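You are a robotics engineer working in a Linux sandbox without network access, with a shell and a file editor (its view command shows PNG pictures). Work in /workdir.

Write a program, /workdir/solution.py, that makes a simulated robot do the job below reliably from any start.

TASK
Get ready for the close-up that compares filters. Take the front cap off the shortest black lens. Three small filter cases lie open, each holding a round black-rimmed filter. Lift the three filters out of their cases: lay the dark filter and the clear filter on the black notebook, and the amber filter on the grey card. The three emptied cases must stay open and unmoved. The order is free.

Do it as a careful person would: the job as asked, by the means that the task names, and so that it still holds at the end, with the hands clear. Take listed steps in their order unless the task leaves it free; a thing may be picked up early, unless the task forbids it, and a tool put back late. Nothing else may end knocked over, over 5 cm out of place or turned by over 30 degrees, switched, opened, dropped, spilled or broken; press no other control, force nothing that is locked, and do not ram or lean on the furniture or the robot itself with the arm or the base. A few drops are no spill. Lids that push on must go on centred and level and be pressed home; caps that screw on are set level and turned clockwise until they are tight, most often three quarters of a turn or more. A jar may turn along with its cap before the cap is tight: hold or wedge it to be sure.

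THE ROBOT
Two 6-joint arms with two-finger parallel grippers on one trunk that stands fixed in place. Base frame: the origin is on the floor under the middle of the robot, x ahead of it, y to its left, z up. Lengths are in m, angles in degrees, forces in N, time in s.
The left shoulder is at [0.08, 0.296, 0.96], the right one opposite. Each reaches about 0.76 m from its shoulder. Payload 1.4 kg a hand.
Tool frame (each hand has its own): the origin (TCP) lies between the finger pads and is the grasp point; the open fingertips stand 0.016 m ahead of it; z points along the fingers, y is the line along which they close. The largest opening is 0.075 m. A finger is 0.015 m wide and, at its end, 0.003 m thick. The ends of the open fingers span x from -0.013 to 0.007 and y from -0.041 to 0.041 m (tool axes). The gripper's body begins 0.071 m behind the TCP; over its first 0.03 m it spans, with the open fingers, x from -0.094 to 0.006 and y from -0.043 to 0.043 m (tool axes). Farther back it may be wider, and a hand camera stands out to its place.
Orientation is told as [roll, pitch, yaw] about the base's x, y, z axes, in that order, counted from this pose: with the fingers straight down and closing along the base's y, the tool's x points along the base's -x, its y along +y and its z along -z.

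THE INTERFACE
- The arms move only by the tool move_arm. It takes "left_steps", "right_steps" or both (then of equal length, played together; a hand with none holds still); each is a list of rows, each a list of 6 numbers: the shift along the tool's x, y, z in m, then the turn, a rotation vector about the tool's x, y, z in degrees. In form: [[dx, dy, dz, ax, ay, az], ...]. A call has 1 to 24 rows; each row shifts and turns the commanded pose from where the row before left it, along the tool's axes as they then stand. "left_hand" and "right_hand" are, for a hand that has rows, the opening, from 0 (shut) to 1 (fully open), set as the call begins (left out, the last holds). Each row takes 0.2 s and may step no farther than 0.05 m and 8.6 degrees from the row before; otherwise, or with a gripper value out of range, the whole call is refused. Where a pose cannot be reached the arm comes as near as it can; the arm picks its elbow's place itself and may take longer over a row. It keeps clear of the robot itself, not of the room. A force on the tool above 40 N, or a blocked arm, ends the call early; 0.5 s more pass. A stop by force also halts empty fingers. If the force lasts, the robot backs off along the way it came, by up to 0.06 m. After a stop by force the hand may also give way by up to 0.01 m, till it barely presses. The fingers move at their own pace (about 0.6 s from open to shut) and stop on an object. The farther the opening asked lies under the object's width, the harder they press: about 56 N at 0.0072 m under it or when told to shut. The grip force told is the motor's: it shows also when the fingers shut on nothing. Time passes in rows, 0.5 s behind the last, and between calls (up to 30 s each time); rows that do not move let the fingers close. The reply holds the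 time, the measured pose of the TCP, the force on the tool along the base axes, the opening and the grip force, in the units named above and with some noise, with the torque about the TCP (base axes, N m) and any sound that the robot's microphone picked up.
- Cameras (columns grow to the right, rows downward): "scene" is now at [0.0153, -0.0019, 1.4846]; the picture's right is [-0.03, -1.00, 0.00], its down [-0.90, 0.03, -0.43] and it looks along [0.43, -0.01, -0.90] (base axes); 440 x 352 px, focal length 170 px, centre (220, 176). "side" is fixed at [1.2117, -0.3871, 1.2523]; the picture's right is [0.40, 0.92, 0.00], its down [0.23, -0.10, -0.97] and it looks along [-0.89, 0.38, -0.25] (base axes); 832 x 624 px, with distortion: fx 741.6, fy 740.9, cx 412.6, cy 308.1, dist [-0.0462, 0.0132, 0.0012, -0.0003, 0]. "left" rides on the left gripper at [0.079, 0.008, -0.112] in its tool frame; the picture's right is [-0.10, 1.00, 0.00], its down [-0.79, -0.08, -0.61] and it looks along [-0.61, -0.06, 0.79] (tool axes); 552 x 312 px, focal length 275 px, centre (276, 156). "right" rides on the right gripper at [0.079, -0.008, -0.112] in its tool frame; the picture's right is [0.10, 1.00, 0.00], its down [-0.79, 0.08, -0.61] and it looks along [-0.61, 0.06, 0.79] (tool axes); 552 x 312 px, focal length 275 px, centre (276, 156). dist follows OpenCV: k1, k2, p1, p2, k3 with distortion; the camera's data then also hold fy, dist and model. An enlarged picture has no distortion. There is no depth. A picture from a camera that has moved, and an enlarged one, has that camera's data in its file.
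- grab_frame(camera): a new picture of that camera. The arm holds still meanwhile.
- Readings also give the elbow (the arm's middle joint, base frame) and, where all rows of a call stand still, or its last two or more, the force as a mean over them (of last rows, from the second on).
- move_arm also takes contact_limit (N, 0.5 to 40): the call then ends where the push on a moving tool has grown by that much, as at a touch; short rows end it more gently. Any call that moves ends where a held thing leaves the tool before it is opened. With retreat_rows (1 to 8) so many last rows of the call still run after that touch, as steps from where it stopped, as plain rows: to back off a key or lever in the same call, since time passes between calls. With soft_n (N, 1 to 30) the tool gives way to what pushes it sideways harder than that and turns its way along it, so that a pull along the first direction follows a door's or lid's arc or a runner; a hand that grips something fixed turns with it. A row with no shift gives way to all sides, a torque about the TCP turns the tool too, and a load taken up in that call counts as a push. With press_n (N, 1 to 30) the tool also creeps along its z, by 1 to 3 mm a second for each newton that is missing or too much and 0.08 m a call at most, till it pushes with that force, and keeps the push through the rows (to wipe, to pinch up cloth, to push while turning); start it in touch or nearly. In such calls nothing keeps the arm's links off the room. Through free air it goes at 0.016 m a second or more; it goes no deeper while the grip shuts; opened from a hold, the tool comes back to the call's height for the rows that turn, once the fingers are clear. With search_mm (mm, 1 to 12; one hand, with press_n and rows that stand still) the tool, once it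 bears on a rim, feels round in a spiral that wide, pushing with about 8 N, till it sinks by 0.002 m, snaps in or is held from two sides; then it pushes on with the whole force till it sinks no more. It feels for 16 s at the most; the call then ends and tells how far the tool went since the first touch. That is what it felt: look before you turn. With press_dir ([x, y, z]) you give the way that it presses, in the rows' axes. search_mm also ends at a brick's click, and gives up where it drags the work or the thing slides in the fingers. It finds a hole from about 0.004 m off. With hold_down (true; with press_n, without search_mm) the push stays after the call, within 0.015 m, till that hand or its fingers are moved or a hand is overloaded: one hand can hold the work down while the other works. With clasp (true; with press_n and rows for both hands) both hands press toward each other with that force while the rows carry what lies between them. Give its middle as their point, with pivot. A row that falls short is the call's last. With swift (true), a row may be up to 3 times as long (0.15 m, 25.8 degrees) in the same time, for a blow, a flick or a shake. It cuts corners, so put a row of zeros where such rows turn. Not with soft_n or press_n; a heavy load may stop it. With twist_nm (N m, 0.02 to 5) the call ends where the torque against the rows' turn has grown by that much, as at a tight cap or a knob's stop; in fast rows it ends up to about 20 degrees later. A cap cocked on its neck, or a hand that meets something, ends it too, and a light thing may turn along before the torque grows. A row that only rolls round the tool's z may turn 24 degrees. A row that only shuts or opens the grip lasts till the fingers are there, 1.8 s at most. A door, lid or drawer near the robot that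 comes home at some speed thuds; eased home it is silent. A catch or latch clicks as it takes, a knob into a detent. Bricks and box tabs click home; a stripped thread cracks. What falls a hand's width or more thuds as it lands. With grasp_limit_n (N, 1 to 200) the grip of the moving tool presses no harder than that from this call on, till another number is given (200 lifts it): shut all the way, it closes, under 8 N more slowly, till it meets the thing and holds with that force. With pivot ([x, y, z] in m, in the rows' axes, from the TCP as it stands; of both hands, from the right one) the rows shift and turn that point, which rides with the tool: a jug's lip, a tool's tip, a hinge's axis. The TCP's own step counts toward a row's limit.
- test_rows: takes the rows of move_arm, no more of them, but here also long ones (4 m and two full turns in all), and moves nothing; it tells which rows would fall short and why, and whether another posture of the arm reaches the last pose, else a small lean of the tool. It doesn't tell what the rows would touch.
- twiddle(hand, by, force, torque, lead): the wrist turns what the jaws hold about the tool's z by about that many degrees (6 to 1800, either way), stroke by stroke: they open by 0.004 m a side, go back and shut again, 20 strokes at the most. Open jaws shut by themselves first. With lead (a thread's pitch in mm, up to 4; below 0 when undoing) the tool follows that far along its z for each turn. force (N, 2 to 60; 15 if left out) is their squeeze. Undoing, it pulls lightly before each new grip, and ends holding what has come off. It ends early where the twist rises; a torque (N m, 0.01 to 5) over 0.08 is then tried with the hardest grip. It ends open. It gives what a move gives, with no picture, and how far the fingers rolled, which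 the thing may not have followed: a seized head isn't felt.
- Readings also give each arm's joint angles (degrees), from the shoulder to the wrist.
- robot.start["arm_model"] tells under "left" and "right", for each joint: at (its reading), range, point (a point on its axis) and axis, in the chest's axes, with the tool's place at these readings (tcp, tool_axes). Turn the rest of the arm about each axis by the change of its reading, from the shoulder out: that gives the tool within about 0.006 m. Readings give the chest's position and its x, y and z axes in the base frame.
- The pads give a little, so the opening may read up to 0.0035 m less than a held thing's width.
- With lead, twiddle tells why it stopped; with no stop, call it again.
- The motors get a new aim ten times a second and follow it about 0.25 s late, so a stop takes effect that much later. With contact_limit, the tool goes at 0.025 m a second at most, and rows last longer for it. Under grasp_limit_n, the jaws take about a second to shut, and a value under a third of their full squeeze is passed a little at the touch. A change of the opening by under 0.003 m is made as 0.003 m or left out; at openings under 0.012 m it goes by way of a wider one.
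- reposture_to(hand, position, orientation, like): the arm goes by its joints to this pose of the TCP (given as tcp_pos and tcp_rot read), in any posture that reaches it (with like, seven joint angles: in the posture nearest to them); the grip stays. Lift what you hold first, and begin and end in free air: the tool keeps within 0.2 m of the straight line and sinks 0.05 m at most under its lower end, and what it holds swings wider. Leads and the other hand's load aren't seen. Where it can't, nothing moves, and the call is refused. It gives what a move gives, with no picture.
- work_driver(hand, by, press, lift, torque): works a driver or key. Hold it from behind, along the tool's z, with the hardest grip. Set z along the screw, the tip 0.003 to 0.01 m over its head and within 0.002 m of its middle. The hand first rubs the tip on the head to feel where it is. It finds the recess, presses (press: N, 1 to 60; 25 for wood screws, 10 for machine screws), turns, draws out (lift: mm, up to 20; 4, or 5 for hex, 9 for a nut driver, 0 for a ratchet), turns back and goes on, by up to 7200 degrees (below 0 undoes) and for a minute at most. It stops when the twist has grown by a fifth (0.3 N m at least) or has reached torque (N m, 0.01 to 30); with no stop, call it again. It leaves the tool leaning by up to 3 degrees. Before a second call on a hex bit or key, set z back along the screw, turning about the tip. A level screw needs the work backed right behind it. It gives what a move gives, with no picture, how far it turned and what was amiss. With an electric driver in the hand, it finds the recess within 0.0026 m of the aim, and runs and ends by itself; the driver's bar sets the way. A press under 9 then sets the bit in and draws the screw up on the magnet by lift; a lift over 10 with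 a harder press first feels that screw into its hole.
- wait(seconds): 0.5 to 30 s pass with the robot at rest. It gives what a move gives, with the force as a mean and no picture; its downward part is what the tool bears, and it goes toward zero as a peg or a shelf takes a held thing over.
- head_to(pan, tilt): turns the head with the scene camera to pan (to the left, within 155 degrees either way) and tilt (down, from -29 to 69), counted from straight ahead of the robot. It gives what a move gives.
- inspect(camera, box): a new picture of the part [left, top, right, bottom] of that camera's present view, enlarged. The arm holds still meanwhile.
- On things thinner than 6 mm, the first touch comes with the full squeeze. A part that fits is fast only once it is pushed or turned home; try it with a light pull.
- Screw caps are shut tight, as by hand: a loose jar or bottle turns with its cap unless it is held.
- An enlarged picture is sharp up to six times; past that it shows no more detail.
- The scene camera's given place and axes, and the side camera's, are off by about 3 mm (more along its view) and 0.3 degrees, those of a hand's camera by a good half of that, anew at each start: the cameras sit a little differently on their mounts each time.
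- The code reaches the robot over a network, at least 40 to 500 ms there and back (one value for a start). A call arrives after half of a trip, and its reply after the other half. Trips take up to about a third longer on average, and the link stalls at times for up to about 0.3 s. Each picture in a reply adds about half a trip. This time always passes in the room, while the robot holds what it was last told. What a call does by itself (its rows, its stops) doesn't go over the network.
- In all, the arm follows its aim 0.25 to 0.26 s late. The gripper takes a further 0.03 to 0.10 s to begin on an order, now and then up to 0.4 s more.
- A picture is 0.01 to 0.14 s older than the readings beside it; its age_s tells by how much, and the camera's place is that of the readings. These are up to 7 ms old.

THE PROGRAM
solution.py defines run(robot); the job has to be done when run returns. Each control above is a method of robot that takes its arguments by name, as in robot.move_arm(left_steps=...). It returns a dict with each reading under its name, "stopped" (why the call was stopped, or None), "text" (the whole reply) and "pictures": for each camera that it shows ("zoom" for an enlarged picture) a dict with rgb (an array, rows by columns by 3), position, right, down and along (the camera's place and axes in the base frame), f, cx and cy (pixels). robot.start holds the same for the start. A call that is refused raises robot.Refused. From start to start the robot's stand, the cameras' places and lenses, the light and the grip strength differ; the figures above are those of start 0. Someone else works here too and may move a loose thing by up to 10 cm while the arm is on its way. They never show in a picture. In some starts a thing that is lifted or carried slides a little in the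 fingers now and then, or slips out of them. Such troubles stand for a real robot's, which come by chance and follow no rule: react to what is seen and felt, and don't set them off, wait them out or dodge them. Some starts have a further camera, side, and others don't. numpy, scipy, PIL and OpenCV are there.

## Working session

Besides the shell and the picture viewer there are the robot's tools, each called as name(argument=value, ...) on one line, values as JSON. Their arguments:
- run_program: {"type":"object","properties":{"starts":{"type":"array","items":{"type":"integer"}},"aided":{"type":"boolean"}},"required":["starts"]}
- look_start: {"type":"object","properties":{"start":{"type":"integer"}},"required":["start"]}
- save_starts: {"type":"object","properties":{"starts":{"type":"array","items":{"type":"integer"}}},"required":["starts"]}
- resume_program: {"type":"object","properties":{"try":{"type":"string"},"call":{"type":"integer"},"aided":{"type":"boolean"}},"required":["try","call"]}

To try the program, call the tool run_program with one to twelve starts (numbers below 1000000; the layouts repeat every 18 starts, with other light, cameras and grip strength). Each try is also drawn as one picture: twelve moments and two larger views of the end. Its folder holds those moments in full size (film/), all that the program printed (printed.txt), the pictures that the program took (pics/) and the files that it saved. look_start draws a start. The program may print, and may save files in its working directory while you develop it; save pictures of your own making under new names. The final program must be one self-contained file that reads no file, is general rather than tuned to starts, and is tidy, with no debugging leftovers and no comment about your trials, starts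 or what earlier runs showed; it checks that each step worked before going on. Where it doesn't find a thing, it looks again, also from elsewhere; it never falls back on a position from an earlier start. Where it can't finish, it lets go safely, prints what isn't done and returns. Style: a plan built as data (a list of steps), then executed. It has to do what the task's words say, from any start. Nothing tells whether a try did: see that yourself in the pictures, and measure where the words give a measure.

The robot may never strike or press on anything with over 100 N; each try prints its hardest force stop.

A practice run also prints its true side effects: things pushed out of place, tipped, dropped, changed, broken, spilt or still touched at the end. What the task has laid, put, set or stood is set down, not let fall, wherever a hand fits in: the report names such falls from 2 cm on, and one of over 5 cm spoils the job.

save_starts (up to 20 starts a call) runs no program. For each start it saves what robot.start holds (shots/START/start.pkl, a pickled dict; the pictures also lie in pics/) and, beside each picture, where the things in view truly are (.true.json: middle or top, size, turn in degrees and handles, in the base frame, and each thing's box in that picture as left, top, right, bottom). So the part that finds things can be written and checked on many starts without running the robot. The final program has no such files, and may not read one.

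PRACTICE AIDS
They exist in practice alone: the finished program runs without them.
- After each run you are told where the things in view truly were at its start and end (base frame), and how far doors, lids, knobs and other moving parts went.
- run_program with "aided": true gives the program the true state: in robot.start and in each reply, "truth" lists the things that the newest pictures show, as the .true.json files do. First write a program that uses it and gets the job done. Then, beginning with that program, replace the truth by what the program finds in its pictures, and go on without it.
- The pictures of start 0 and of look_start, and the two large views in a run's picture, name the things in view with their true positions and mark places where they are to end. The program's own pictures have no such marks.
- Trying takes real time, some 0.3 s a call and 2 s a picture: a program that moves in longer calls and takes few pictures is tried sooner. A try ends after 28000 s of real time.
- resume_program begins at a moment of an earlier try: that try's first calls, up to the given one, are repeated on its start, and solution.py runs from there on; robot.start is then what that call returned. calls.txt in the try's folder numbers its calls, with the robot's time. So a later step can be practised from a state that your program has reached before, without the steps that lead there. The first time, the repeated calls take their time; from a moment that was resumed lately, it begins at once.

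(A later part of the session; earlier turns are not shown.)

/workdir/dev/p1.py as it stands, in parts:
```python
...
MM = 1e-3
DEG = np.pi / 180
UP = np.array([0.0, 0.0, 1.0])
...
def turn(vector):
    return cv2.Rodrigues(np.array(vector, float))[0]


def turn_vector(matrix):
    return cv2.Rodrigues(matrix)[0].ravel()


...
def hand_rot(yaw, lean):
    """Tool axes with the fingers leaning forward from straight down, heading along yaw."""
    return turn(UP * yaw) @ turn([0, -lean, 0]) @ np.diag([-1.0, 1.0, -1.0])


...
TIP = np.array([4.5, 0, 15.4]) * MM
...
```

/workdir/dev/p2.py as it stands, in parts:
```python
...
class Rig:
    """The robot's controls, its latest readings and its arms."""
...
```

```bash
cd /workdir && cat dev/dbg.py dev/p2.py
```

```text
import pickle  #DBG
LOG, TAG = [], [""]  #DBG
np.set_printoptions(suppress=True, precision=1, linewidth=200, floatmode="fixed")  #DBG
LINES = []  #DBG
def dbg(*a):  #DBG
    LINES.append(f"[{len(LOG)}] " + " ".join(str(x) for x in a))  #DBG
def dump():  #DBG
    pickle.dump(LOG, open("log.pkl", "wb"))  #DBG
    open("dbg.txt", "w").write("\n".join(LINES) + "\n")  #DBG
def state(arm, tag):  #DBG
    r, t = arm.pose()  #DBG
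    dbg(tag, "w", arm.width, arm.read("finger_force"), "tip", t / MM, "lag", (t - arm.aim[1]) / MM, "F", arm.read("ft_force"))  #DBG


# ---------------------------------------------------------------------------- the robot

TABLE_HEIGHT = 0.90
TRAVEL_HEIGHT = TABLE_HEIGHT + 0.10
GRIP_FORCE = 20.0


class Trouble(Exception):
    """Something did not go as it should."""


class Rig:
    """The robot's controls, its latest readings and its arms."""

    def __init__(self, robot):
        self.robot, self.readings = robot, robot.start
        self.arms = [Arm(self, "left", 1), Arm(self, "right", -1)]

    def call(self, control, **arguments):
        try:
            reply = getattr(self.robot, control)(**arguments)
        except self.robot.Refused as refusal:
            raise Trouble(f"{control} was refused: {refusal}") from refusal
        if "left_tcp_pos" in reply:
            self.readings = reply
        LOG.append((control, arguments, reply, TAG[0]))  #DBG
        return reply

    def picture(self, camera):
        return View.of(self.call("grab_frame", camera=camera)["pictures"][camera])

    def zoom(self, camera, box):
        return View.of(self.call("inspect", camera=camera, box=box)["pictures"]["zoom"])


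class Chain:
    """The joints of one arm, to tell beforehand which poses it reaches."""

    def __init__(self, model, chest):
        moving = np.linalg.norm(model["axis"], axis=1) > 0.5
        self.angles, self.limits = (np.array(model[key])[moving] * DEG for key in ("at", "range"))
        self.points = np.array(model["point"])[moving] + chest
        self.axes = np.array([axis / np.linalg.norm(axis) for axis in np.array(model["axis"])[moving]])
        self.rot = turn(turn_vector(np.array(model["tool_axes"]).T))
        self.tip = np.array(model["tcp"]) + chest + self.rot @ TIP

    def forward(self, changes):
        rot, shift, axes, points = LEVEL, np.zeros(3), [], []
        for axis, point, change in zip(self.axes, self.points, changes):
            axes.append(rot @ axis)
            points.append(rot @ point + shift)
            rot = rot @ turn(axis * change)
            shift = points[-1] - rot @ point
        tip = rot @ self.tip + shift
        return rot @ self.rot, tip, np.c_[np.cross(axes, tip - points), axes].T

    def slack(self, rot, tip):
        """How far the joints stay from their limits at that pose; negative if it is out of reach."""
        changes = np.zeros(len(self.angles))
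        for _ in range(25):
            now_rot, now_tip, jacobian = self.forward(changes)
            error = np.r_[tip - now_tip, turn_vector(rot @ now_rot.T)]
            if np.linalg.norm(error) < 0.5 * MM:
                angles = self.angles + changes
                return float(np.minimum(angles - self.limits[:, 0], self.limits[:, 1] - angles).min())
            step = np.linalg.solve(jacobian.T @ jacobian + 1e-5 * np.eye(len(changes)), jacobian.T @ error)
            changes += step * min(1.0, 0.4 / abs(step).max())
        return -1.0


class Arm:
    """One arm. A pose is the tool's axes and the place of TIP, as the motors read them.

    The readings are some degrees and millimetres off. tilt and offset tell how the room showed
    in them when the hand camera last fitted something level.
    """

    def __init__(self, rig, side, sign):
        self.rig, self.side, self.sign = rig, side, sign
        self.chain = Chain(rig.robot.start["arm_model"][side], rig.robot.start["chest position"])
        self.aim = rot, tip = self.pose()
        view = View.of(rig.robot.start["pictures"][side])
        self.camera = View(view.rgb, (view.eye - tip) @ rot, view.axes @ rot, view.f, view.centre)
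        self.mount_errors = []
        self.tilt, self.offset = LEVEL, np.zeros(3)

    def read(self, name):
        return self.rig.readings[f"{self.side}_{name}"]

    def pose(self):
        roll, pitch, yaw = np.array(self.read("tcp_rot")) * DEG
        rot = turn(UP * yaw) @ turn([0, pitch, 0]) @ turn([roll, 0, 0]) @ hand_rot(0, 0)
        return rot, self.read("tcp_pos") + rot @ TIP

    @property
    def tip(self):
        return self.pose()[1]

    @property
    def width(self):
        return self.read("gripper_width")

    def holds_disc(self):
        return -5 * MM < self.width - 2 * DISC_RADIUS < 1.5 * MM and self.read("finger_force") > 3

    def play(self, rows, **options):
        for first in range(0, len(rows), 24):
            reply = self.rig.call("move_arm", **{f"{self.side}_steps": rows[first:first + 24]}, **options)
            if reply["stopped"] or "out of reach" in reply["text"]:
                self.aim = self.pose()
                raise Trouble(f"the {self.side} arm stopped: {reply['stopped'] or 'out of reach'}")

    def move(self, *poses, pace=35 * MM):
        """Aim along straight legs, each eased in and out, at no more than pace a row."""
        rows = []
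        for end_rot, end_tip in poses:
            start_rot, start_tip = rot, tip = self.aim
            swing = turn_vector(end_rot @ start_rot.T)
            length = max(np.linalg.norm(end_tip - start_tip) / pace, np.linalg.norm(swing) / (8 * DEG))
            count = 1 + int(np.pi / 2 * length)
            for share in (1 - np.cos(np.arange(1, count + 1) * np.pi / count)) / 2:
                next_rot, next_tip = turn(swing * share) @ start_rot, start_tip + share * (end_tip - start_tip)
                shift = next_tip - next_rot @ TIP - (tip - rot @ TIP)
                rows.append(np.r_[shift @ rot, turn_vector(rot.T @ next_rot) / DEG].tolist())
                rot, tip = next_rot, next_tip
            self.aim = end_rot, end_tip
        self.play(rows)

    def shift(self, by, pace=12 * MM):
        self.move((self.aim[0], self.aim[1] + by), pace=pace)

    def relax(self):
        """Aim where the hand is, so that it stops pressing and friction holds it."""
        self.move(self.pose())

    def sink_to(self, rot, tip):
        """Come to a pose from above and from one side, so that friction and play act alike each time."""
        now_rot, now_tip = self.pose()
        rot, tip = rot @ now_rot.T @ self.aim[0], self.aim[1] + tip - now_tip
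        aside = turn(rot @ [1.5 * DEG, 0, 1.5 * DEG]) @ rot, tip + 18 * MM * UP - 8 * MM * rot[:, 1]
        self.move(aside, (rot, tip + 14 * MM * UP), (rot, tip), pace=8 * MM)

    def touch_down(self, floor, normal):
        """Lower the hand until it stalls, which is expected with TIP at the floor point."""
        gaps = [(self.tip - floor) @ normal]
        while gaps[-1] > -25 * MM and len(gaps) < 30:
            self.shift(-normal * np.clip(gaps[-1] - 8 * MM, 3 * MM, 9 * MM))
            gaps.append((self.tip - floor) @ normal)
            state(self, f"   down {gaps[-1] / MM:.1f}")  #DBG
            steps = 2 if gaps[-1] < 3 * MM else 3
            if len(gaps) > steps and gaps[-1 - steps] - gaps[-1] < steps * 0.6 * MM:
                self.relax()
                return
        raise Trouble("the hand met nothing to rest on")

    def grip(self, opening):
        self.play([[0.0] * 6], **{f"{self.side}_hand": opening / FULL_OPENING}, grasp_limit_n=GRIP_FORCE)

    def rise(self):
        """Straight up to where the hand passes over everything."""
        rot, tip = self.pose()
        self.move((rot, tip + UP * max(TRAVEL_HEIGHT - tip[2], 0)), pace=25 * MM)

    def park(self):
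        """Beside the table and out of the head camera's view."""
        place = np.array([0.26, self.sign * 0.52, TRAVEL_HEIGHT + 0.01])
        if apart(self.tip, place) > 20 * MM:
            self.rise()
            self.move((hand_rot(self.sign * 45 * DEG, 20 * DEG), place))

    def own_solids(self):
        """The parts of the hand that its camera sees."""
        rot, tip = self.pose()
        solids = both_fingers(FINGER_END, self.width) + both_fingers(FINGER_ROOT, self.width) + [HAND_BODY]
        return [solid @ rot.T + tip for solid in solids]

    def look_at(self, points):
        """An enlarged picture of the points and of the fingertips, which tell where the camera sits."""
        rot, tip = self.pose()
        ends = both_fingers(block((-8, 4), (0, 12), (-18, 6)), self.width)
        view = self.rig.zoom(self.side, self.camera.box_round(np.vstack([(points - tip) @ rot] + ends)))
        fingers = Outline(view, view.edge_image(tip), both_fingers(FINGER_END, self.width),
                          usable=lambda rim: rim[:, 2] > -16 * MM)
        _, pos, support = fingers.fit(rot, fingers.slide(rot, tip, 5 * MM), [3 * MM] * 3 + [1e-5] * 3,
                                      (3, 2, 1.5, 1, 1))
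        if support > 0.65:
            self.mount_errors.append((pos - tip) @ rot)
        dbg("   fingers", (pos - tip) @ rot / MM, round(support, 2))  #DBG
        if self.mount_errors:
            view.eye = view.eye - rot @ np.median(self.mount_errors, 0)
        return view
```

```bash
cd /workdir && cat dev/p3.py; cat dev/off.py; ls runs dev shots/0 start0/pics
```

```text
# ---------------------------------------------------------------------------- what is where

class Table:
    """Everything found on the table, gathered from one or more maps."""

    def __init__(self, last_seen):
        self.last_seen = last_seen
        self.boards, self.cases, self.lens, self.discs = {}, [], None, {}
        self.rims, self.bare = [], None

    def things(self, but=None):
        loose = [disc for name, disc in self.discs.items() if name != but and is_loose(disc)]
        return [*self.boards.values(), *self.cases, *filter(None, [self.lens]), *loose]

    def surface(self, point):
        """The height on which a disc would lie there."""
        return max([board.top for board in self.boards.values() if board.inside(point) > 0], default=TABLE_HEIGHT)

    def add(self, chart):
        if len(self.cases) < len(FILTERS):
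            self.cases += [case for case in chart.find_cases()
                           if all(apart(case.pos, other.pos) > 0.05 for other in self.cases)]
        for name in BOARDS:
            board = self.boards.get(name) or chart.find_board(name, [thing.corners for thing in self.things()])
            if board:
                self.boards[name] = board
        self.lens = self.lens or chart.find_lens([thing.corners for thing in self.things()])
        for pixel in chart.find_rims():
            self.add_rim(chart, pixel)
        if self.bare is None:
            self.bare = chart.bare_spots()
        self.name_discs()

    def add_rim(self, chart, pixel):
        if self.lens and depth_in(pixel[None], chart.project(self.lens.corners)) > 10:
            return
        height = self.surface(chart.point(pixel))
        pos = chart.point(pixel, height - TABLE_HEIGHT + DISC_HEIGHT / 2) - UP * DISC_HEIGHT / 2
        disc, ground = Thing(LOOSE_FILTER, pos), chart.colour(pixel, 36, 40)
        for case in self.cases:
            if apart(case.pos, chart.point(pixel, CASED_FILTER.top)) < 10 * MM:
                disc, ground = Thing(CASED_FILTER, case.pos, case.rot), CASE_FLOOR
        if all(apart(disc.pos, other.pos) > 25 * MM for other, _ in self.rims):
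            self.rims.append((disc, disc_kinds(chart.colour(pixel, 3, 20), ground)))

    def name_discs(self):
        """Tell which rim is which disc, by colour and by where each disc was last seen."""
        def cost(name, rim):
            if rim is None:
                return 2.5 if name in self.last_seen or name != CAP else 0.0
            disc, kinds = rim
            strayed = apart(disc.pos, self.last_seen[name]) if name in self.last_seen else 0.1
            return 1.5 * (name not in kinds) + min(strayed, 0.4) / 0.3

        names = FILTERS + (CAP,)
        best = min(itertools.permutations(self.rims[:5] + [None] * len(names), len(names)),
                   key=lambda rims: sum(map(cost, names, rims)))
        self.discs = {name: rim[0] for name, rim in zip(names, best) if rim}
        if CAP in self.discs:
            self.discs[CAP] = Thing(LOOSE_CAP, self.discs[CAP].pos)
        elif self.lens:
            self.discs[CAP] = self.lens

    def missing(self):
        lacking = [name for name in (*BOARDS, *FILTERS) if name not in {**self.boards, **self.discs}]
        lacking += ["a case"] * (len(self.cases) < len(FILTERS)) + ["the lens"] * (self.lens is None)
        return lacking + [CAP] * (CAP in self.last_seen and self.discs.get(CAP) is self.lens)

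    def room(self, point, name, onto):
        """The gap that a disc laid at the point has to other things and to the edge of its board."""
        board = self.boards.get(onto)
        gaps = [thing.inside(point)[0] * (1 if thing is board else -1) for thing in self.things(but=name)]
        return min(gaps, default=0.0) - DISC_RADIUS


def is_loose(disc):
    return disc.shape in (LOOSE_FILTER, LOOSE_CAP)


def charts(rig):
    """Maps of the table from one viewpoint after another: the head first, then the hands."""
    for pan, tilt in ((0, 52), (10, 60)):
        rig.call("head_to", pan=pan, tilt=tilt)
        whole = rig.picture("scene")
        tiles = [block((330, 740), (y - 190, y + 190), (0,)) + UP * TABLE_HEIGHT for y in (-370, 0, 370)]
        yield TableMap([rig.zoom("scene", whole.box_round(tile)) for tile in tiles], TABLE_HEIGHT)
    for arm, y in itertools.product(rig.arms, (0.36, 0.12)):
        arm.move((hand_rot(0, 12 * DEG), np.array([0.42, arm.sign * y, TRAVEL_HEIGHT + 0.03])))
        chart = TableMap([rig.picture(arm.side)], TABLE_HEIGHT, arm.own_solids())
        arm.park()
        yield chart


def survey(rig, last_seen):
    """Look until everything is found or no viewpoint is left."""
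    table = Table(last_seen)
    for chart in charts(rig):
        table.add(chart)
        dbg("SURVEY", {k: (d.pos / MM, is_loose(d)) for k, d in table.discs.items()}, {k: (d.pos / MM, round(d.yaw / DEG)) for k, d in table.boards.items()}, [c.pos[:2] / MM for c in table.cases], [k for _, k in table.rims], table.missing())  #DBG
        if not table.missing():
            break
    last_seen.update({name: disc.pos for name, disc in table.discs.items() if disc is not table.lens})
    return table


# ---------------------------------------------------------------------------- choosing how to hold

LOOK_FROM = np.array([-35, 0, 45]) * MM


@dataclass
class Hold:
    """Which arm takes a disc, with what lean of the fingers, and their heading as they take it."""
    arm: Arm
    lean: float
    heading: float


def lens_gap(table, rot, tip):
    """How near the hand comes to the lens at that pose."""
    if table.lens is None:
        return np.inf
    points = HAND_POINTS @ rot.T + tip - table.lens.pos
    return np.maximum(np.hypot(points[:, 0], points[:, 1]) - LENS_RADIUS, points[:, 2] - CAPPED_LENS.top).min()


def best_heading(table, arm, lean, thing):
    """The cost and heading of the best way to bring the fingers down round a thing."""
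    tip = thing.pos + UP * thing.shape.ledge
    outward = np.arctan2(*(tip - arm.chain.points[0])[1::-1])
    options = []
    for heading in outward + np.arange(-60, 61, 10) * DEG:
        rot, across = hand_rot(heading, lean), turn(UP * heading)[:, 1]
        cost = abs(heading - outward) / (60 * DEG)
        if thing is not table.lens:
            gap = lens_gap(table, rot, tip)
            cost += np.inf if gap < 5 * MM else max(15 * MM - gap, 0) / (8 * MM)
        if thing.shape is CASED_FILTER:
            skew = abs((heading - thing.yaw + 45 * DEG) % (90 * DEG) - 45 * DEG)
            cost += max(22 * DEG - skew, 0) / (15 * DEG)
        elif is_loose(thing):
            fingers = tip + np.outer([1, -1], across) * (thing.shape.opening / 2 + 2 * MM)
            cost += 2 * sum(other.inside(fingers).max() > -5 * MM for other in table.things()
                            if other.top > tip[2] + 3 * MM and apart(other.pos, tip) > 5 * MM)
        options.append((cost, heading))
    for cost, heading in sorted(options)[:7]:
        rot = hand_rot(heading, lean)
        if cost < np.inf and all(arm.chain.slack(rot, point) > 6 * DEG
                                 for point in (np.r_[tip[:2], TRAVEL_HEIGHT], tip)):
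            return cost, heading
    return np.inf, outward


def rank_spots(table, arm, lean, spots):
    """The spots at which that arm can lay a disc, each with its cost, the handiest first."""
    costs = [best_heading(table, arm, lean, Thing(LOOSE_FILTER, spot))[0] + rank / 2 for rank, spot in enumerate(spots)]
    return [(costs[k], spots[k]) for k in np.argsort(costs) if costs[k] < np.inf]


def choose_hold(rig, table, disc, spots):
    """The handiest way to take the disc that also lets it be laid at one of the spots."""
    best = np.inf, None
    arms = sorted(rig.arms, key=lambda arm: -arm.sign * disc.pos[1])
    for arm, lean in itertools.product(arms, np.arange(24, 45, 4) * DEG):
        cost, heading = best_heading(table, arm, lean, disc)
        cost += lean / (8 * DEG)
        if cost < best[0]:
            cost += min([there for there, _ in rank_spots(table, arm, lean, spots)], default=np.inf)
            best = min(best, (cost, Hold(arm, lean, heading)), key=lambda pair: pair[0])
    if best[1] is None:
        raise Trouble("no arm reaches both the disc and its place")
    return best[1]


def spread_out(points, count):
    """The first so many points that keep a distance from each other."""
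    chosen = []
    for point in points:
        if len(chosen) < count and all(apart(point, other) > 25 * MM for other in chosen):
            chosen.append(point)
    return chosen


def table_spots(table, name, near):
    """Bare places for a disc, the nearest first."""
    points = sorted(table.bare, key=lambda point: apart(point, near))[:400]
    return spread_out((point for point in points if table.room(point, name, "table") > 20 * MM), 6)


def board_spots(table, step):
    """Free places on the step's board, the wished one first."""
    board = table.boards[step.onto]
    grid = sorted(itertools.product(np.arange(-72, 73, 6) * MM, np.arange(-36, 37, 6) * MM),
                  key=lambda xy: apart(xy, (step.along, 0)))
    points = (board.pos + board.rot @ [x, y, board.shape.top] for x, y in grid)
    return spread_out((point for point in points if table.room(point, step.disc, step.onto) > 14 * MM), 6)


# ---------------------------------------------------------------------------- taking and laying

def sight(arm, guess, reach, tilt_spread):
    """Where the hand camera sees a thing that is within reach of the guess, in the arm's readings."""
    shape = guess.shape
    view = arm.look_at(np.vstack([guess.corners + (reach + 3 * MM) * side for side in (*LEVEL[:2], *-LEVEL[:2])]))

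    def off_the_latch(rim):
        return (rim[:, 0] > -36 * MM) | (abs(rim[:, 1]) > 12 * MM)

    outline = Outline(view, view.edge_image(guess.pos, is_loose(guess)), shape.solids, arm.own_solids(),
                      off_the_latch if shape is CASED_FILTER else None)
    spread = [10 * MM] * 3 + [tilt_spread] * 2 + [6 * DEG if shape is CASED_FILTER else 1e-5]
    rot, pos, support = outline.fit(guess.rot, outline.slide(guess.rot, guess.pos, reach), spread)
    dbg("  sight", pos / MM, turn_vector(rot) / DEG, round(support, 2))  #DBG
    if support < (0.55 if shape is CASED_FILTER else 0.42):
        raise Trouble("the hand camera does not find it where it was")
    return Thing(shape, pos, rot)


def stance(hold, seen, place):
    """The hand's pose at a place that is given ahead of, to the left of and above a thing's foot."""
    frame = tilt_of(seen.rot) @ turn(UP * hold.heading)
    return frame @ hand_rot(0, hold.lean), seen.pos + frame @ place


def off_stance(hold, seen, place):
    """How far the hand is off that pose: ahead, to the left, above, and in roll."""
    frame = tilt_of(seen.rot) @ turn(UP * hold.heading)
    (rot, tip), (now_rot, now_tip) = stance(hold, seen, place), hold.arm.pose()
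    return np.r_[(now_tip - tip) @ frame, turn_vector(now_rot @ rot.T) @ frame[:, 0]]


def straddle(hold, seen):
    """Bring the open fingertips to rest on either side of the disc; None if they came down wrong."""
    arm, shape = hold.arm, seen.shape
    hover, rest = np.array([-3 * MM, 0, shape.top + 8 * MM]), np.array([-1.5 * MM, 0, shape.ledge + 1.5 * MM])
    play = shape.opening / 2 - DISC_RADIUS
    for tries in range(7):
        arm.sink_to(*stance(hold, seen, hover + UP * (8 * MM if tries == 0 else 0)))
        seen = sight(arm, seen, 6 * MM, 1.5 * DEG)
        off = off_stance(hold, seen, hover)
        dbg(" hover", off / [MM, MM, MM, DEG])  #DBG
        if (abs(off) < np.array([2 * MM, 0.4 * play + 0.4 * MM, 4 * MM, 0.7 * DEG]) * (1 + tries / 8)).all():
            break
    else:
        raise Trouble("the hand does not settle over it")
    arm.touch_down(stance(hold, seen, rest)[1], seen.rot[:, 2])
    dbg(" rest", off_stance(hold, seen, rest) / [MM, MM, MM, DEG])  #DBG
    sight(arm, seen, 3 * MM, 0.7 * DEG)  #DBG
    return seen, abs(off_stance(hold, seen, rest)[2]) < 2.2 * MM


def take(table, hold, disc):
    """Grip the disc by its rim. Returns the height of TIP over the disc's underside."""
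    arm, shape = hold.arm, disc.shape
    seen = Thing(shape, disc.pos + arm.offset, arm.tilt @ disc.rot)
    rot, tip = stance(hold, seen, LOOK_FROM + UP * shape.top)
    arm.grip(FULL_OPENING)
    arm.move((rot, np.r_[tip[:2], max(tip[2], TRAVEL_HEIGHT)]), (rot, tip))
    arm.grip(shape.opening)
    seen = sight(arm, seen, 25 * MM, 3.5 * DEG if shape is CASED_FILTER else 1.7 * DEG)
    for _ in range(3):
        seen, rests = straddle(hold, seen)
        if rests:
            arm.grip(0)
            state(arm, " shut")  #DBG
            if arm.holds_disc():
                break
            arm.grip(shape.opening + 4 * MM)
        arm.shift(UP * 25 * MM)
        arm.grip(shape.opening)
        seen = sight(arm, seen, 10 * MM, 1.5 * DEG)
    else:
        raise Trouble("the fingers do not close on its rim")
    arm.offset = seen.pos - disc.pos
    if shape is CASED_FILTER:
        arm.tilt = tilt_of(seen.rot)
    return (arm.tip - seen.pos) @ seen.rot[:, 2] - (shape.top - DISC_HEIGHT)


def carry(table, hold, name, grip_height, spot):
    """Bring the held disc to just over the spot, no higher than the things on the way demand."""
    arm = hold.arm
    _, heading = best_heading(table, arm, hold.lean, Thing(LOOSE_FILTER, spot))
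    way = np.linspace(arm.tip - arm.offset, spot, 30)
    tops = [thing.top for thing in table.things(but=name) if thing.inside(way).max() > -DISC_RADIUS - 12 * MM]
    height = max(tops + [spot[2]]) + 10 * MM + grip_height + arm.offset[2]
    for _ in range(3):
        if arm.tip[2] < height - 2 * MM:
            arm.shift(UP * (height - arm.tip[2] + 4 * MM), pace=8 * MM)
            state(arm, " up")  #DBG
    if not arm.holds_disc():
        raise Trouble("it slipped out of the fingers")
    arm.rig.picture(arm.side)  #DBG
    arm.move((arm.tilt @ hand_rot(heading, hold.lean), np.r_[(spot + arm.offset)[:2], arm.aim[1][2]]), pace=18 * MM)
    state(arm, " over")  #DBG
    if not arm.holds_disc():
        raise Trouble("it slipped out of the fingers")


def ground_is_right(table, arm, spot, onto):
    """Whether the hand camera sees the board, or else bare wood, all round the spot."""
    view = arm.rig.picture(arm.side)
    if onto in table.boards:
        board = table.boards[onto]
        half = board.shape.solids[0].max(0) - [15 * MM, 15 * MM, 0]
        grid = np.array(list(itertools.product(np.linspace(-1, 1, 25), np.linspace(-1, 1, 25), [1]))) * half
        points = grid @ board.rot.T + board.pos
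        points = points[np.linalg.norm(points - spot, axis=1) < 0.09]
    else:
        points = spot + np.vstack([lathe((radius, 0)) for radius in (10, 20, 30, 38)])
    pixels = view.project(spot + arm.offset + (points - spot) @ arm.tilt.T)
    visible = view.margin(pixels) > 2
    for solid in arm.own_solids() + [lathe((37, -10), (37, 8)) @ arm.tilt.T + arm.tip]:
        visible &= depth_in(pixels, view.project(solid)) < -4
    wood = is_wood(sample(cv2.GaussianBlur(against_wood(view.rgb), (0, 0), 1.0), pixels))[visible]
    wrong = wood if onto in table.boards else ~wood
    dbg(" ground", wrong.sum(), "of", len(wrong))  #DBG
    return wrong.sum() <= 0.08 * len(wrong)


def release(arm, floor):
    """Set what is held down by touch, let go and lift the fingers clear of it."""
    arm.touch_down(np.r_[arm.tip[:2], floor], UP)
    arm.grip(arm.width + 10 * MM)
    arm.shift(UP * 25 * MM)


def fetch(rig, table, step):
    """Take the step's disc and lay it in its place, or on the bare table if that place has gone."""
    disc = table.discs[step.disc]
    spare = table_spots(table, step.disc, disc.pos)
    wished = board_spots(table, step) if step.onto in BOARDS else spare
    hold = choose_hold(rig, table, disc, wished)
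    arm, grip_height = hold.arm, 0.0
    places = [(rank_spots(table, arm, hold.lean, wished)[0][1], step.onto)]
    places += [(spot, "table") for _, spot in rank_spots(table, arm, hold.lean, spare) if spot is not places[0][0]]
    dbg("FETCH", step.disc, arm.side, round(hold.lean / DEG), round(hold.heading / DEG), places[0][0] / MM)  #DBG
    try:
        grip_height = take(table, hold, disc)
        table.last_seen[step.disc] = disc.pos
        for spot, onto in places:
            carry(table, hold, step.disc, grip_height, spot)
            if ground_is_right(table, arm, spot, onto):
                break
    finally:
        if arm.holds_disc():
            table.last_seen[step.disc] = arm.tip - arm.offset
            release(arm, table.surface(arm.tip - arm.offset) + arm.offset[2] + grip_height)


# ---------------------------------------------------------------------------- the plan

@dataclass
class Step:
    """Lay a disc on a board, so far along it from its middle, or on the bare table."""
    disc: str
    onto: str
    along: float = 0.0


PLAN = [Step(AMBER, "grey card"),
        Step(CAP, "table"),
        Step(CLEAR, "notebook", 42 * MM),
        Step(DARK, "notebook", -42 * MM)]
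TRIES = 4


def is_in_view(table, step):
    return step.disc in table.discs and (step.onto == "table" or step.onto in table.boards)


def is_done(table, step):
    if not is_in_view(table, step):
        return False
    disc = table.discs[step.disc]
    return is_loose(disc) and table.room(disc.pos, step.disc, step.onto) > -1 * MM


def run(robot):
    rig, last_seen = Rig(robot), {}
    try:  #DBG
      for arm in rig.arms:
        arm.park()
      table = survey(rig, last_seen)
      for step in PLAN * 2:
        for _ in range(TRIES):
            if is_done(table, step) or not is_in_view(table, step):
                break
            try:
                fetch(rig, table, step)
            except Trouble as trouble:
                print(f"{step.disc}: {trouble}")
                dbg("TROUBLE", trouble)  #DBG
            for arm in rig.arms:
                arm.park()
            table = survey(rig, last_seen)
      for step in PLAN:
        if not is_done(table, step):
            print(f"Not done: the {step.disc} is not seen lying on the {step.onto}.")
    finally:  #DBG
        dump()  #DBG
import pickle,time,sys
exec(open('/workdir/solution.py').read())
def tiles(d):
    L=pickle.load(open(d+'/log.pkl','rb')); out=[];cur=[]
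    for c,a,r,t in L:
        if c=='inspect' and a['camera']=='scene': cur.append(View.of(r['pictures']['zoom']))
        elif cur: out.append(cur); cur=[]
    if cur: out.append(cur)
    return out
class Rb: start=pickle.load(open('/workdir/shots/0/start.pkl','rb'))
dev:
base.py
build.sh
dbg.py
kin.py
maps.py
mont.py
off.py
p1.py
p2.py
p3.py
shape.py
vis.py
x1.py

runs:
002_start1
003_start0
004_start0
005_start0
006_start1
006_start11
006_start2
006_start4
006_start5
007_start0
008_start0
008_start1
008_start2
009_start0

shots/0:
pics
start.pkl

start0/pics:
000_left.json
000_left.png
000_right.json
000_right.png
000_scene.json
000_scene.png
000_side.json
000_side.png
```

View /workdir/start0/pics/000_side.png

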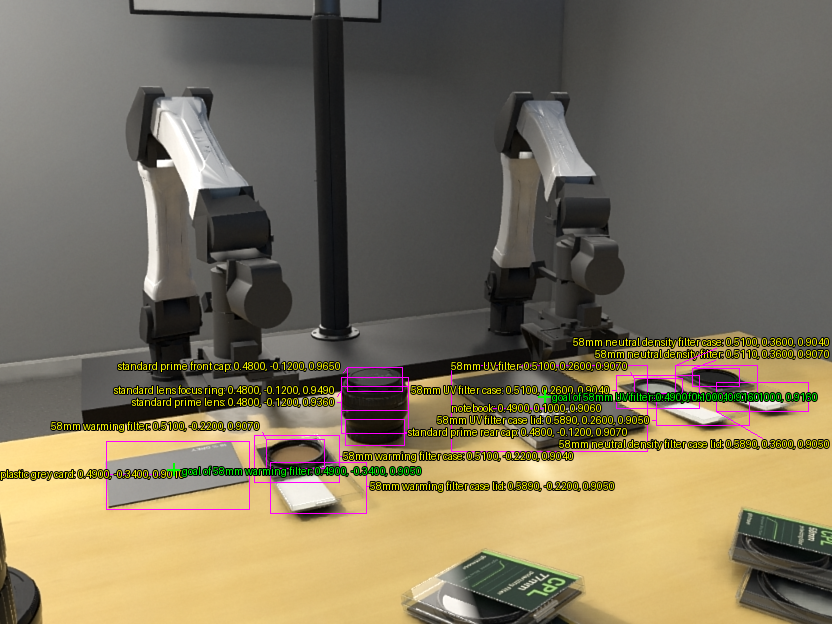

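```bash
cd /workdir && cat shots/0/pics/000_scene.true.json | head -c 5000; echo; ls runs/009_start0 runs/009_start0/pics runs/008_start0; cat /tmp/g1.py; cat runs/009_start0/dbg.txt | head -80
```

```text
{"time_s": 0.0, "things": [{"name": "standard prime lens", "centre": [0.48, -0.12, 0.936], "size": [0.074, 0.074, 0.055], "yaw": -90.0, "tilt": 0, "foot_top_z": [0.908, 0.963], "box": [235, 122, 254, 139]}, {"name": "58mm neutral density filter", "centre": [0.511, 0.36, 0.907], "size": [0.06, 0.06, 0.007], "yaw": 115.0, "tilt": 0, "foot_top_z": [0.903, 0.91]}, {"name": "notebook", "centre": [0.49, 0.1, 0.906], "size": [0.155, 0.21, 0.013], "yaw": -90.0, "tilt": 0, "foot_top_z": [0.9, 0.913], "box": [171, 114, 210, 156]}, {"name": "58mm UV filter", "centre": [0.51, 0.26, 0.907], "size": [0.06, 0.06, 0.007], "yaw": 55.0, "tilt": 0, "foot_top_z": [0.903, 0.91]}, {"name": "58mm warming filter", "centre": [0.51, -0.22, 0.907], "size": [0.06, 0.06, 0.007], "yaw": 115.0, "tilt": 0, "foot_top_z": [0.903, 0.91], "box": [259, 122, 273, 134]}, {"name": "plastic grey card", "centre": [0.49, -0.34, 0.901], "size": [0.13, 0.1, 0.002], "yaw": -90.0, "tilt": 0, "foot_top_z": [0.9, 0.902], "box": [279, 134, 311, 141]}, {"name": "58mm UV filter case", "centre": [0.51, 0.26, 0.904], "size": [0.071, 0.078, 0.007], "yaw": 90.0, "tilt": 0, "foot_top_z": [0.9, 0.907], "box": [147, 124, 164, 139]}, {"name": "58mm warming filter case", "centre": [0.51, -0.22, 0.904], "size": [0.071, 0.078, 0.007], "yaw": 90.0, "tilt": 0, "foot_top_z": [0.9, 0.907], "box": [256, 121, 274, 136]}, {"name": "standard prime rear cap", "centre": [0.48, -0.12, 0.907], "size": [0.067, 0.067, 0.014], "yaw": -90.0, "tilt": 0, "foot_top_z": [0.9, 0.914], "box": [235, 133, 251, 141]}, {"name": "standard lens focus ring",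 "centre": [0.48, -0.12, 0.949], "handles": [[0.48, -0.12, 0.949]], "moves": "turns", "axis": [0.0, 0.0, 1.0], "pivot": [0.48, -0.12, 0.949], "now": 0.0, "shut_open": [0.0, 110.0], "box": [235, 125, 254, 135]}, {"name": "standard prime front cap", "centre": [0.48, -0.12, 0.965], "size": [0.06, 0.06, 0.008], "yaw": -90.0, "tilt": 0, "foot_top_z": [0.961, 0.969], "box": [237, 118, 253, 131]}, {"name": "58mm neutral density filter case", "centre": [0.51, 0.36, 0.904], "size": [0.071, 0.078, 0.007], "yaw": 90.0, "tilt": 0, "foot_top_z": [0.9, 0.907]}, {"name": "58mm UV filter case lid", "centre": [0.589, 0.26, 0.905], "handles": [[0.628, 0.26, 0.911]], "moves": "turns", "axis": [0.0, 1.0, 0.0], "pivot": [0.549, 0.26, 0.907], "now": 175.0, "shut_open": [0.0, 175.0], "box": [149, 110, 165, 125]}, {"name": "58mm warming filter case lid", "centre": [0.589, -0.22, 0.905], "handles": [[0.628, -0.22, 0.911]], "moves": "turns", "axis": [0.0, 1.0, 0.0], "pivot": [0.549, -0.22, 0.907], "now": 175.0, "shut_open": [0.0, 175.0], "box": [254, 107, 272, 122]}, {"name": "58mm neutral density filter case lid", "centre": [0.589, 0.36, 0.905], "handles": [[0.628, 0.36, 0.911]], "moves": "turns", "axis": [0.0, 1.0, 0.0], "pivot": [0.549, 0.36, 0.907], "now": 175.0, "shut_open": [0.0, 175.0]}]}
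runs/008_start0:
calls.txt
dbg.txt
film
film.png
log.pkl
pics
printed.txt
solution.py

runs/009_start0:
calls.txt
dbg.txt
film
film.png
log.pkl
pics
printed.txt
solution.py

runs/009_start0/pics:
000_left.json
000_left.png
000_right.json
000_right.png
000_scene.json
000_scene.png
000_side.json
000_side.png
008_scene.json
008_scene.png
009_zoom.json
009_zoom.png
010_zoom.json
010_zoom.png
011_zoom.json
011_zoom.png
016_zoom.json
016_zoom.png
018_zoom.json
018_zoom.png
021_zoom.json
021_zoom.png
023_zoom.json
023_zoom.png
026_zoom.json
026_zoom.png
034_zoom.json
034_zoom.png
036_zoom.json
036_zoom.png
054_zoom.json
054_zoom.png
071_zoom.json
071_zoom.png
073_zoom.json
073_zoom.png
076_zoom.json
076_zoom.png
085_zoom.json
085_zoom.png
087_zoom.json
087_zoom.png
105_zoom.json
105_zoom.png
121_zoom.json
121_zoom.png
124_zoom.json
124_zoom.png
126_zoom.json
126_zoom.png
136_zoom.json
136_zoom.png
139_zoom.json
139_zoom.png
142_zoom.json
142_zoom.png
150_zoom.json
150_zoom.png
153_zoom.json
153_zoom.png
169_zoom.json
169_zoom.png
exec(open('/workdir/dev/off.py').read())
from scipy.spatial import cKDTree
rig=Rig(Rb); Lf,Rt=rig.arms
rng=np.random.default_rng(0)
def cloud(s,n=2500):
    i=rng.integers(0,len(s),(n,3)); w=rng.dirichlet([.3,.3,.3],n); return np.vstack([s,(s[i]*w[...,None]).sum(1)])
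def hand(op): return np.vstack([cloud(s) for s in both_fingers(FINGER_END,op)+both_fingers(FINGER_ROOT,op)+[HAND_BODY,HAND_CAMERA]])
HA,HB=hand(.063),hand(.072)
for LA in(36,40,45,50):
  for LB,zB in((50,40),(55,45),(58,52)):
    row=[]
    for dB in(5,10,15):
      for dh in(180,160):
        A=HA@hand_rot(0,LA*DEG).T+[-.002,0,.063]
        hb=dh*DEG; B=HB@hand_rot(hb,LB*DEG).T+turn(UP*hb)@[-dB*MM,0,zB*MM]
        row.append(round(cKDTree(A).query(B,distance_upper_bound=.04)[0].min()/MM))
    print(LA,LB,zB,row,'housing',round(B[:,2].min()/MM))
for P in([.48,-.12,.9],[.48,-.17,.9],[.53,-.12,.9]):
  P=np.array(P); print(P)
  for name,arm,L,z in(('L hold',Lf,52,45),('R cap',Rt,45,63),('R cap hi',Rt,45,110),('R hold',Rt,52,45),('L cap',Lf,45,63)):
    hs=range(-130,-50,10) if arm is Lf else range(50,130,10)
    print('  ',name,[(h,round(arm.chain.slack(hand_rot(h*DEG,L*DEG),P+UP*z*MM)/DEG)) for h in hs])
[9]   case 0.79
[9]   case 0.77
[9]   case 0.75
[9]   board notebook 0.87
[9]   board grey card 0.88
[9]   lens 0.78
[9]   lens 0.1
[9]   lens 0.1
[9]   rim 0.8 [524.0 366.0]
[9]   rim 0.47 [520.0 268.0]
[9]   rim 0.45 [ 520.0 -220.0]
[9]   rim 0.4 [ 484.0 -116.0]
[9] SURVEY {'dark filter': (array([515.1, 366.8, 900.0]), False), 'clear filter': (array([515.0, 266.1, 900.0]), False), 'amber filter': (array([ 516.2, -217.5,  900.0]), False), 'front cap': (array([ 487.2, -117.4,  900.0]), False)} {'notebook': (array([497.9, 102.9, 900.0]), 0), 'grey card': (array([ 496.2, -339.4,  900.0]), -88)} [array([ 516.2, -217.5]), array([515.0, 266.1]), array([515.1, 366.8])] [('dark filter', 'front cap'), ('clear filter',), ('amber filter',)] []
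[13]    fingers [ 1.7  0.9 -0.3] 0.98
[13]   sight [ 481.1 -116.1  902.5] [ 1.1 -0.1 -0.0] 0.64
[15]    fingers [ 1.8  1.4 -0.2] 0.92
[15]   sight [ 480.7 -116.7  902.7] [ 1.5  0.7 -0.0] 0.75
[15]  hover [-0.1 -0.3  8.2 -1.2]
[17]    fingers [2.1 0.6 0.0] 1.0
[17]   sight [ 480.9 -117.8  903.0] [ 1.7  1.2 -0.0] 0.71
[17]  hover [-0.3  2.7 -2.5 -0.0]
[19]    fingers [ 1.7  0.6 -0.2] 0.96
[19]   sight [ 480.1 -116.8  903.1] [ 1.8  1.5 -0.0] 0.66
[19]  hover [-0.1 -1.8 -1.1 -0.2]
[21]    fingers [2.1 1.3 0.3] 0.96
[21]   sight [ 480.6 -116.8  903.1] [ 1.8  1.4 -0.0] 0.68
[21]  hover [-0.3 -0.6 -0.3 -0.2]
[22]    down 7.2 w 0.0629 0.0 tip [ 479.2 -118.7  974.9] lag [ 0.6 -1.7 -1.9] F [2.9, 1.3, 1.8]
[23]    down 4.2 w 0.0629 0.0 tip [ 479.3 -118.8  971.9] lag [ 0.8 -1.9 -1.9] F [3.3, 2.4, 2.6]
[24]    down -0.4 w 0.0629 0.1 tip [ 478.5 -118.9  967.3] lag [ 0.1 -2.1 -3.5] F [5.0, 2.2, 2.1]
[25]    down -1.4 w 0.0629 0.1 tip [ 479.4 -118.2  966.3] lag [ 1.1 -1.5 -1.5] F [5.4, 1.1, 3.8]
[26]    down -1.6 w 0.0629 0.0 tip [ 479.4 -117.9  966.1] lag [ 1.2 -1.3  1.3] F [4.6, 2.0, 2.8]
[27]  rest [-1.2  0.4 -1.6 -0.1]
[28]    fingers [1.6 0.7 0.1] 0.69
[28]   sight [ 480.4 -116.8  902.9] [ 1.8  1.5 -0.0] 0.62
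[29]  shut w 0.0592 16.2 tip [ 479.6 -118.6  966.2] lag [ 0.1 -0.7  0.1] F [0.0, 0.4, -0.3]
[30]    fingers [2.0 1.0 0.2] 0.64
[32] UP 0.0592 16.2 [ 479.4 -119.1  965.9] [-3.36, -1.97, -2.57]  []
[34] UP 0.0592 16.1 [ 476.6 -119.8  966.6] [-4.86, -2.61, -4.12]  []
[36] UP 0.0592 16.3 [ 474.5 -120.4  967.2] [-4.62, -2.94, -4.06]  []
[38] UP 0.0592 16.2 [ 472.2 -121.6  968.7] [-4.8, -2.94, -5.45]  []
[40] UP 0.0592 15.6 [ 473.1 -121.0  971.1] [-2.62, -1.89, -4.16]  []
[42] UP 0.0592 15.9 [ 472.5 -121.6  973.6] [-4.16, -2.25, -5.38]  []
[44] UP 0.0592 16.0 [ 472.2 -121.7  977.4] [-4.71, -2.58, -5.47]  []
[45]    fingers [ 1.3  0.9 -0.1] 0.66
[46]    down 10.8 w 0.0592 15.9 tip [ 472.3 -121.3  977.0] lag [-7.1 -3.4 -6.9] F [4.0, 2.1, 0.8]
[47]    down 6.7 w 0.0592 16.2 tip [ 472.3 -121.4  972.9] lag [-7.2 -3.5 -8.0] F [0.0, -0.3, -1.9]
[48]    down 4.4 w 0.0592 16.2 tip [ 473.2 -121.5  970.6] lag [-6.2 -3.6 -7.3] F [2.6, 0.1, -0.2]
[49]    down 1.5 w 0.0592 15.8 tip [ 473.3 -121.5  967.7] lag [-6.2 -3.6 -7.2] F [2.1, 1.2, -0.5]
[50]    down 0.9 w 0.0592 16.4 tip [ 475.2 -120.4  967.1] lag [-4.2 -2.5 -4.8] F [5.4, 2.4, 3.4]
[51]    down 0.5 w 0.0592 16.1 tip [ 477.2 -119.8  966.8] lag [-2.3 -1.9 -2.1] F [6.3, 3.0, 3.4]
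[59]    fingers [ 1.8  1.1 -0.3] 0.94
[59]   sight [ 478.3 -116.7  902.8] [ 1.2  0.1 -0.0] 0.63
[61]    fingers [ 1.7  0.7 -0.2] 0.94
[61]   sight [ 478.4 -118.1  902.7] [ 1.6  0.6 -0.0] 0.74
[61]  hover [-2.7  0.7 11.5 -0.6]
[63]    fingers [ 1.4  0.9 -0.5] 0.94
[63]   sight [ 477.6 -117.5  902.9] [ 1.7  1.3 -0.0] 0.72
[63]  hover [-0.1 -0.6  1.8  0.0]
[64]    down 6.0 w 0.0629 0.0 tip [ 475.5 -120.1  973.4] lag [-0.5 -1.5 -0.3] F [2.3, 1.2, 2.0]
[65]    down 4.4 w 0.0629 0.1 tip [ 476.0 -119.6  971.8] lag [ 0.1 -1.0  1.1] F [2.4, 1.6, 2.1]
[66]    down 0.8 w 0.0629 0.0 tip [ 476.2 -120.1  968.2] lag [ 0.3 -1.6  0.5] F [3.1, 1.8, 1.6]
[67]    down -1.3 w 0.0629 0.1 tip [ 476.4 -119.3  966.1] lag [ 0.6 -1.0  1.4] F [5.0, 1.7, 3.3]
[68]    down -1.7 w 0.0629 0.1 tip [ 476.8 -119.5  965.7] lag [ 1.0 -1.2  4.0] F [1.1, 0.2, 2.9]
[69]    down -1.8 w 0.0629 0.1 tip [ 477.1 -119.4  965.6] lag [ 1.4 -1.2  6.9] F [5.8, 2.6, 6.6]
[70]  rest [-0.4 -0.8 -1.4  0.1]
[71]    fingers [ 1.6  0.9 -0.3] 0.75
[71]   sight [ 478.1 -118.0  903.0] [ 1.7  1.5 -0.0] 0.59
[72]  shut w 0.0586 56.0 tip [ 477.1 -119.6  966.0] lag [ 0.0 -0.2  0.4] F [1.2, 0.4, 1.1]
[73]    fingers [ 1.7  0.7 -0.5] 0.63
[75] UP 0.0586 55.8 [ 477.1 -119.9  966.1] [-3.09, -1.54, -3.16]  []
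[77] UP 0.0586 56.0 [ 474.9 -121.2  966.6] [-4.63, -2.33, -4.47]  []
[79] UP 0.0586 56.5 [ 471.4 -122.6  967.1] [-5.25, -2.58, -4.95]  []
[81] UP 0.0586 55.4 [ 470.6 -122.6  967.3] [-3.79, -2.29, -4.83]  []
[83] UP 0.0586 55.4 [ 469.5 -123.3  970.4] [-4.75, -2.48, -5.39]  []
[85] UP 0.0586 55.6 [ 469.9 -123.4  973.4] [-4.7, -2.52, -5.06]  []
[87] UP 0.0586 56.4 [ 470.3 -122.5  976.3] [-4.79, -2.59, -5.39]  []
[88]    fingers [ 1.7  0.4 -0.4] 0.65
[89]    down 10.2 w 0.0586 55.6 tip [ 470.5 -122.7  976.2] lag [-6.6 -3.3 -7.4] F [-2.7, -1.6, -2.9]
[90]    down 8.6 w 0.0586 55.8 tip [ 470.6 -122.6  974.6] lag [-6.5 -3.2 -6.0] F [1.9, 1.2, 0.3]
```

```bash
cd /workdir && cat > dev/x2.py <<'EOF'

def rows_to(arm, poses):
    rot, tip = arm.aim; rows=[]
    for r,t in poses:
        shift = t - r @ TIP - (tip - rot @ TIP)
        rows.append(np.r_[shift @ rot, turn_vector(rot.T @ r) / DEG].tolist())
        rot, tip = r, t
    return rows

def run(robot):
    rig = Rig(robot); L, R = rig.arms
    P = np.array([.48,-.12,.9])
    print(robot.start["arm_model"])
    for lc, lh, hc, hh, zh in [(45,50,80,-80,30),(55,50,80,-80,30),(55,55,80,-80,38),(55,55,70,-70,38),(55,55,90,-90,38),(60,55,60,-60,38)]:
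        capr = hand_rot(hc*DEG, lc*DEG); hr = hand_rot(hh*DEG, lh*DEG)
        ds = [200]+list(range(66,-1,-3))
        rp = [(capr, P+UP*.063)]*len(ds)
        lp = [(hr, P+turn(UP*hh*DEG)@[-d*MM,0,zh*MM]) for d in ds]
        r = robot.test_rows(left_steps=rows_to(L,lp), right_steps=rows_to(R,rp))
        print(lc,lh,hc,hh,zh, r["text"][:900])
EOF
cat dev/p1.py dev/dbg.py dev/p2.py dev/x2.py > solution.py
```

```text
(no output)
```

run_program(starts=[0])

```text
start 0: the program ran to its end; ended at 1 s after 6 calls; force stops 0; side effects: none; picture: runs/010_start0/film.png
truly, at the start (base frame, m): standard prime lens middle [0.48, -0.12, 0.936], turned -90.0 degrees; 58mm neutral density filter middle [0.511, 0.36, 0.907], turned 115.0 degrees; notebook middle [0.49, 0.1, 0.906], turned -90.0 degrees; 58mm UV filter middle [0.51, 0.26, 0.907], turned 55.0 degrees; 58mm warming filter middle [0.51, -0.22, 0.907], turned 115.0 degrees; plastic grey card middle [0.49, -0.34, 0.901], turned -90.0 degrees; 58mm UV filter case middle [0.51, 0.26, 0.904], turned 90.0 degrees; 58mm warming filter case middle [0.51, -0.22, 0.904], turned 90.0 degrees; standard prime rear cap middle [0.48, -0.12, 0.907], turned -90.0 degrees; standard lens focus ring middle [0.48, -0.12, 0.949], turned to 0.0 degrees (shut 0.0, open 110.0); standard prime front cap middle [0.48, -0.12, 0.965], turned -90.0 degrees; 58mm neutral density filter case middle [0.51, 0.36, 0.904], turned 90.0 degrees; 58mm UV filter case lid middle [0.589, 0.26, 0.905], turned to 175.0 degrees (shut 0.0, open 175.0); 58mm warming filter case lid middle [0.589, -0.22, 0.905], turned to 175.0 degrees (shut 0.0, open 175.0); 58mm neutral density filter case lid middle [0.589, 0.36, 0.905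], turned to 175.0 degrees (shut 0.0, open 175.0)
truly, at the end (base frame, m): standard prime lens middle [0.48, -0.12, 0.936], turned -90.0 degrees; 58mm neutral density filter middle [0.511, 0.36, 0.907], turned 115.0 degrees; notebook middle [0.49, 0.1, 0.906], turned -90.0 degrees; 58mm UV filter middle [0.51, 0.26, 0.907], turned 55.0 degrees; 58mm warming filter middle [0.51, -0.22, 0.907], turned 115.0 degrees; plastic grey card middle [0.49, -0.34, 0.901], turned -90.0 degrees; 58mm UV filter case middle [0.51, 0.26, 0.904], turned 90.0 degrees; 58mm warming filter case middle [0.51, -0.22, 0.904], turned 90.0 degrees; standard prime rear cap middle [0.48, -0.12, 0.907], turned -90.0 degrees; standard lens focus ring middle [0.48, -0.12, 0.949], turned to 0.0 degrees (shut 0.0, open 110.0); standard prime front cap middle [0.48, -0.12, 0.965], turned -90.0 degrees; 58mm neutral density filter case middle [0.51, 0.36, 0.904], turned 90.0 degrees; 58mm UV filter case lid middle [0.589, 0.26, 0.905], turned to 175.0 degrees (shut 0.0, open 175.0); 58mm warming filter case lid middle [0.589, -0.22, 0.905], turned to 175.0 degrees (shut 0.0, open 175.0); 58mm neutral density filter case lid middle [0.589, 0.36, 0.905], turned to 175.0 degrees (shut 0.0, open 175.0)
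truly, parts that move: standard lens focus ring turns from 0 (shut) to 110 (open) degrees: 0 at the start, 0 to 0 on the way, 0 at the end; 58mm UV filter case lid turns from 0 (shut) to 175 (open) degrees: 175 at the start, 175 to 175 on the way, 175 at the end; 58mm warming filter case lid turns from 0 (shut) to 175 (open) degrees: 175 at the start, 175 to 175 on the way, 175 at the end; 58mm neutral density filter case lid turns from 0 (shut) to 175 (open) degrees: 175 at the start, 175 to 175 on the way, 175 at the end
{'left': {'at': [10.99, 7.57, 0.0, 118.61, 53.39, 90.43, 11.08], 'range': [[-148.0, 173.0], [-88.0, 118.0], [0.0, 0.0], [2.0, 175.0], [-88.0, 88.0], [2.0, 178.0], [-118.0, 118.0]], 'point': [[0.06, 0.3, -0.0409], [0.0796, 0.2962, 0.0], [0.0796, 0.2962, 0.0], [0.1138, 0.2895, 0.2617], [0.3427, 0.2451, 0.1655], [0.382, 0.2375, 0.0918], [0.3435, 0.2452, 0.0562]], 'axis': [[0.0, 0.0, -1.0], [0.1906, 0.9817, 0.0], [0.0, 0.0, 0.0], [0.1906, 0.9817, 0.0], [0.1906, 0.9817, 0.0], [0.9817, -0.1906, 0.0076], [-0.0088, -0.0059, 0.9999]], 'slides': [False, False, False, False, False, False, False], 'tcp': [0.3007, 0.2459, -0.0752], 'tool_axes': [[-1.0, -0.0016, -0.0088], [-0.0016, 1.0, 0.0059], [0.0088, 0.0059, -0.9999]]}, 'right': {'at': [10.97, 7.6, 0.0, 118.7, 53.39, 90.41, 11.02], 'range': [[-148.0, 173.0], [-88.0, 118.0], [0.0, 0.0], [2.0, 175.0], [-88.0, 88.0], [2.0, 178.0], [-118.0, 118.0]], 'point': [[0.06, -0.3, -0.0409], [0.0796, -0.2962, 0.0], [0.0796, -0.2962, 0.0], [0.1139, -0.2895, 0.2617], [0.3426, -0.2452, 0.165], [0.3818, -0.2376, 0.0912], [0.3432, -0.2453, 0.0557]], 'axis': [[0.0, 0.0, 1.0], [-0.1903, 0.9817, 0.0], [0.0, 0.0, 0.0], [-0.1903, 0.9817, 0.0], [-0.1903, 0.9817, 0.0], [-0.9817, -0.1903, -0.0054], [0.0067, -0.006, -1.0]], 'slides': [False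, False, False, False, False, False, False], 'tcp': [0.3001, -0.2461, -0.0756], 'tool_axes': [[-1.0, 0.0009, -0.0067], [0.0009, 1.0, -0.006], [0.0067, -0.006, -1.0]]}}
45 50 80 -80 30 every row is in reach
55 50 80 -80 30 every row is in reach
55 55 80 -80 38 every row is in reach
55 55 70 -70 38 every row is in reach
55 55 90 -90 38 every row is in reach
60 55 60 -60 38 every row is in reach
```

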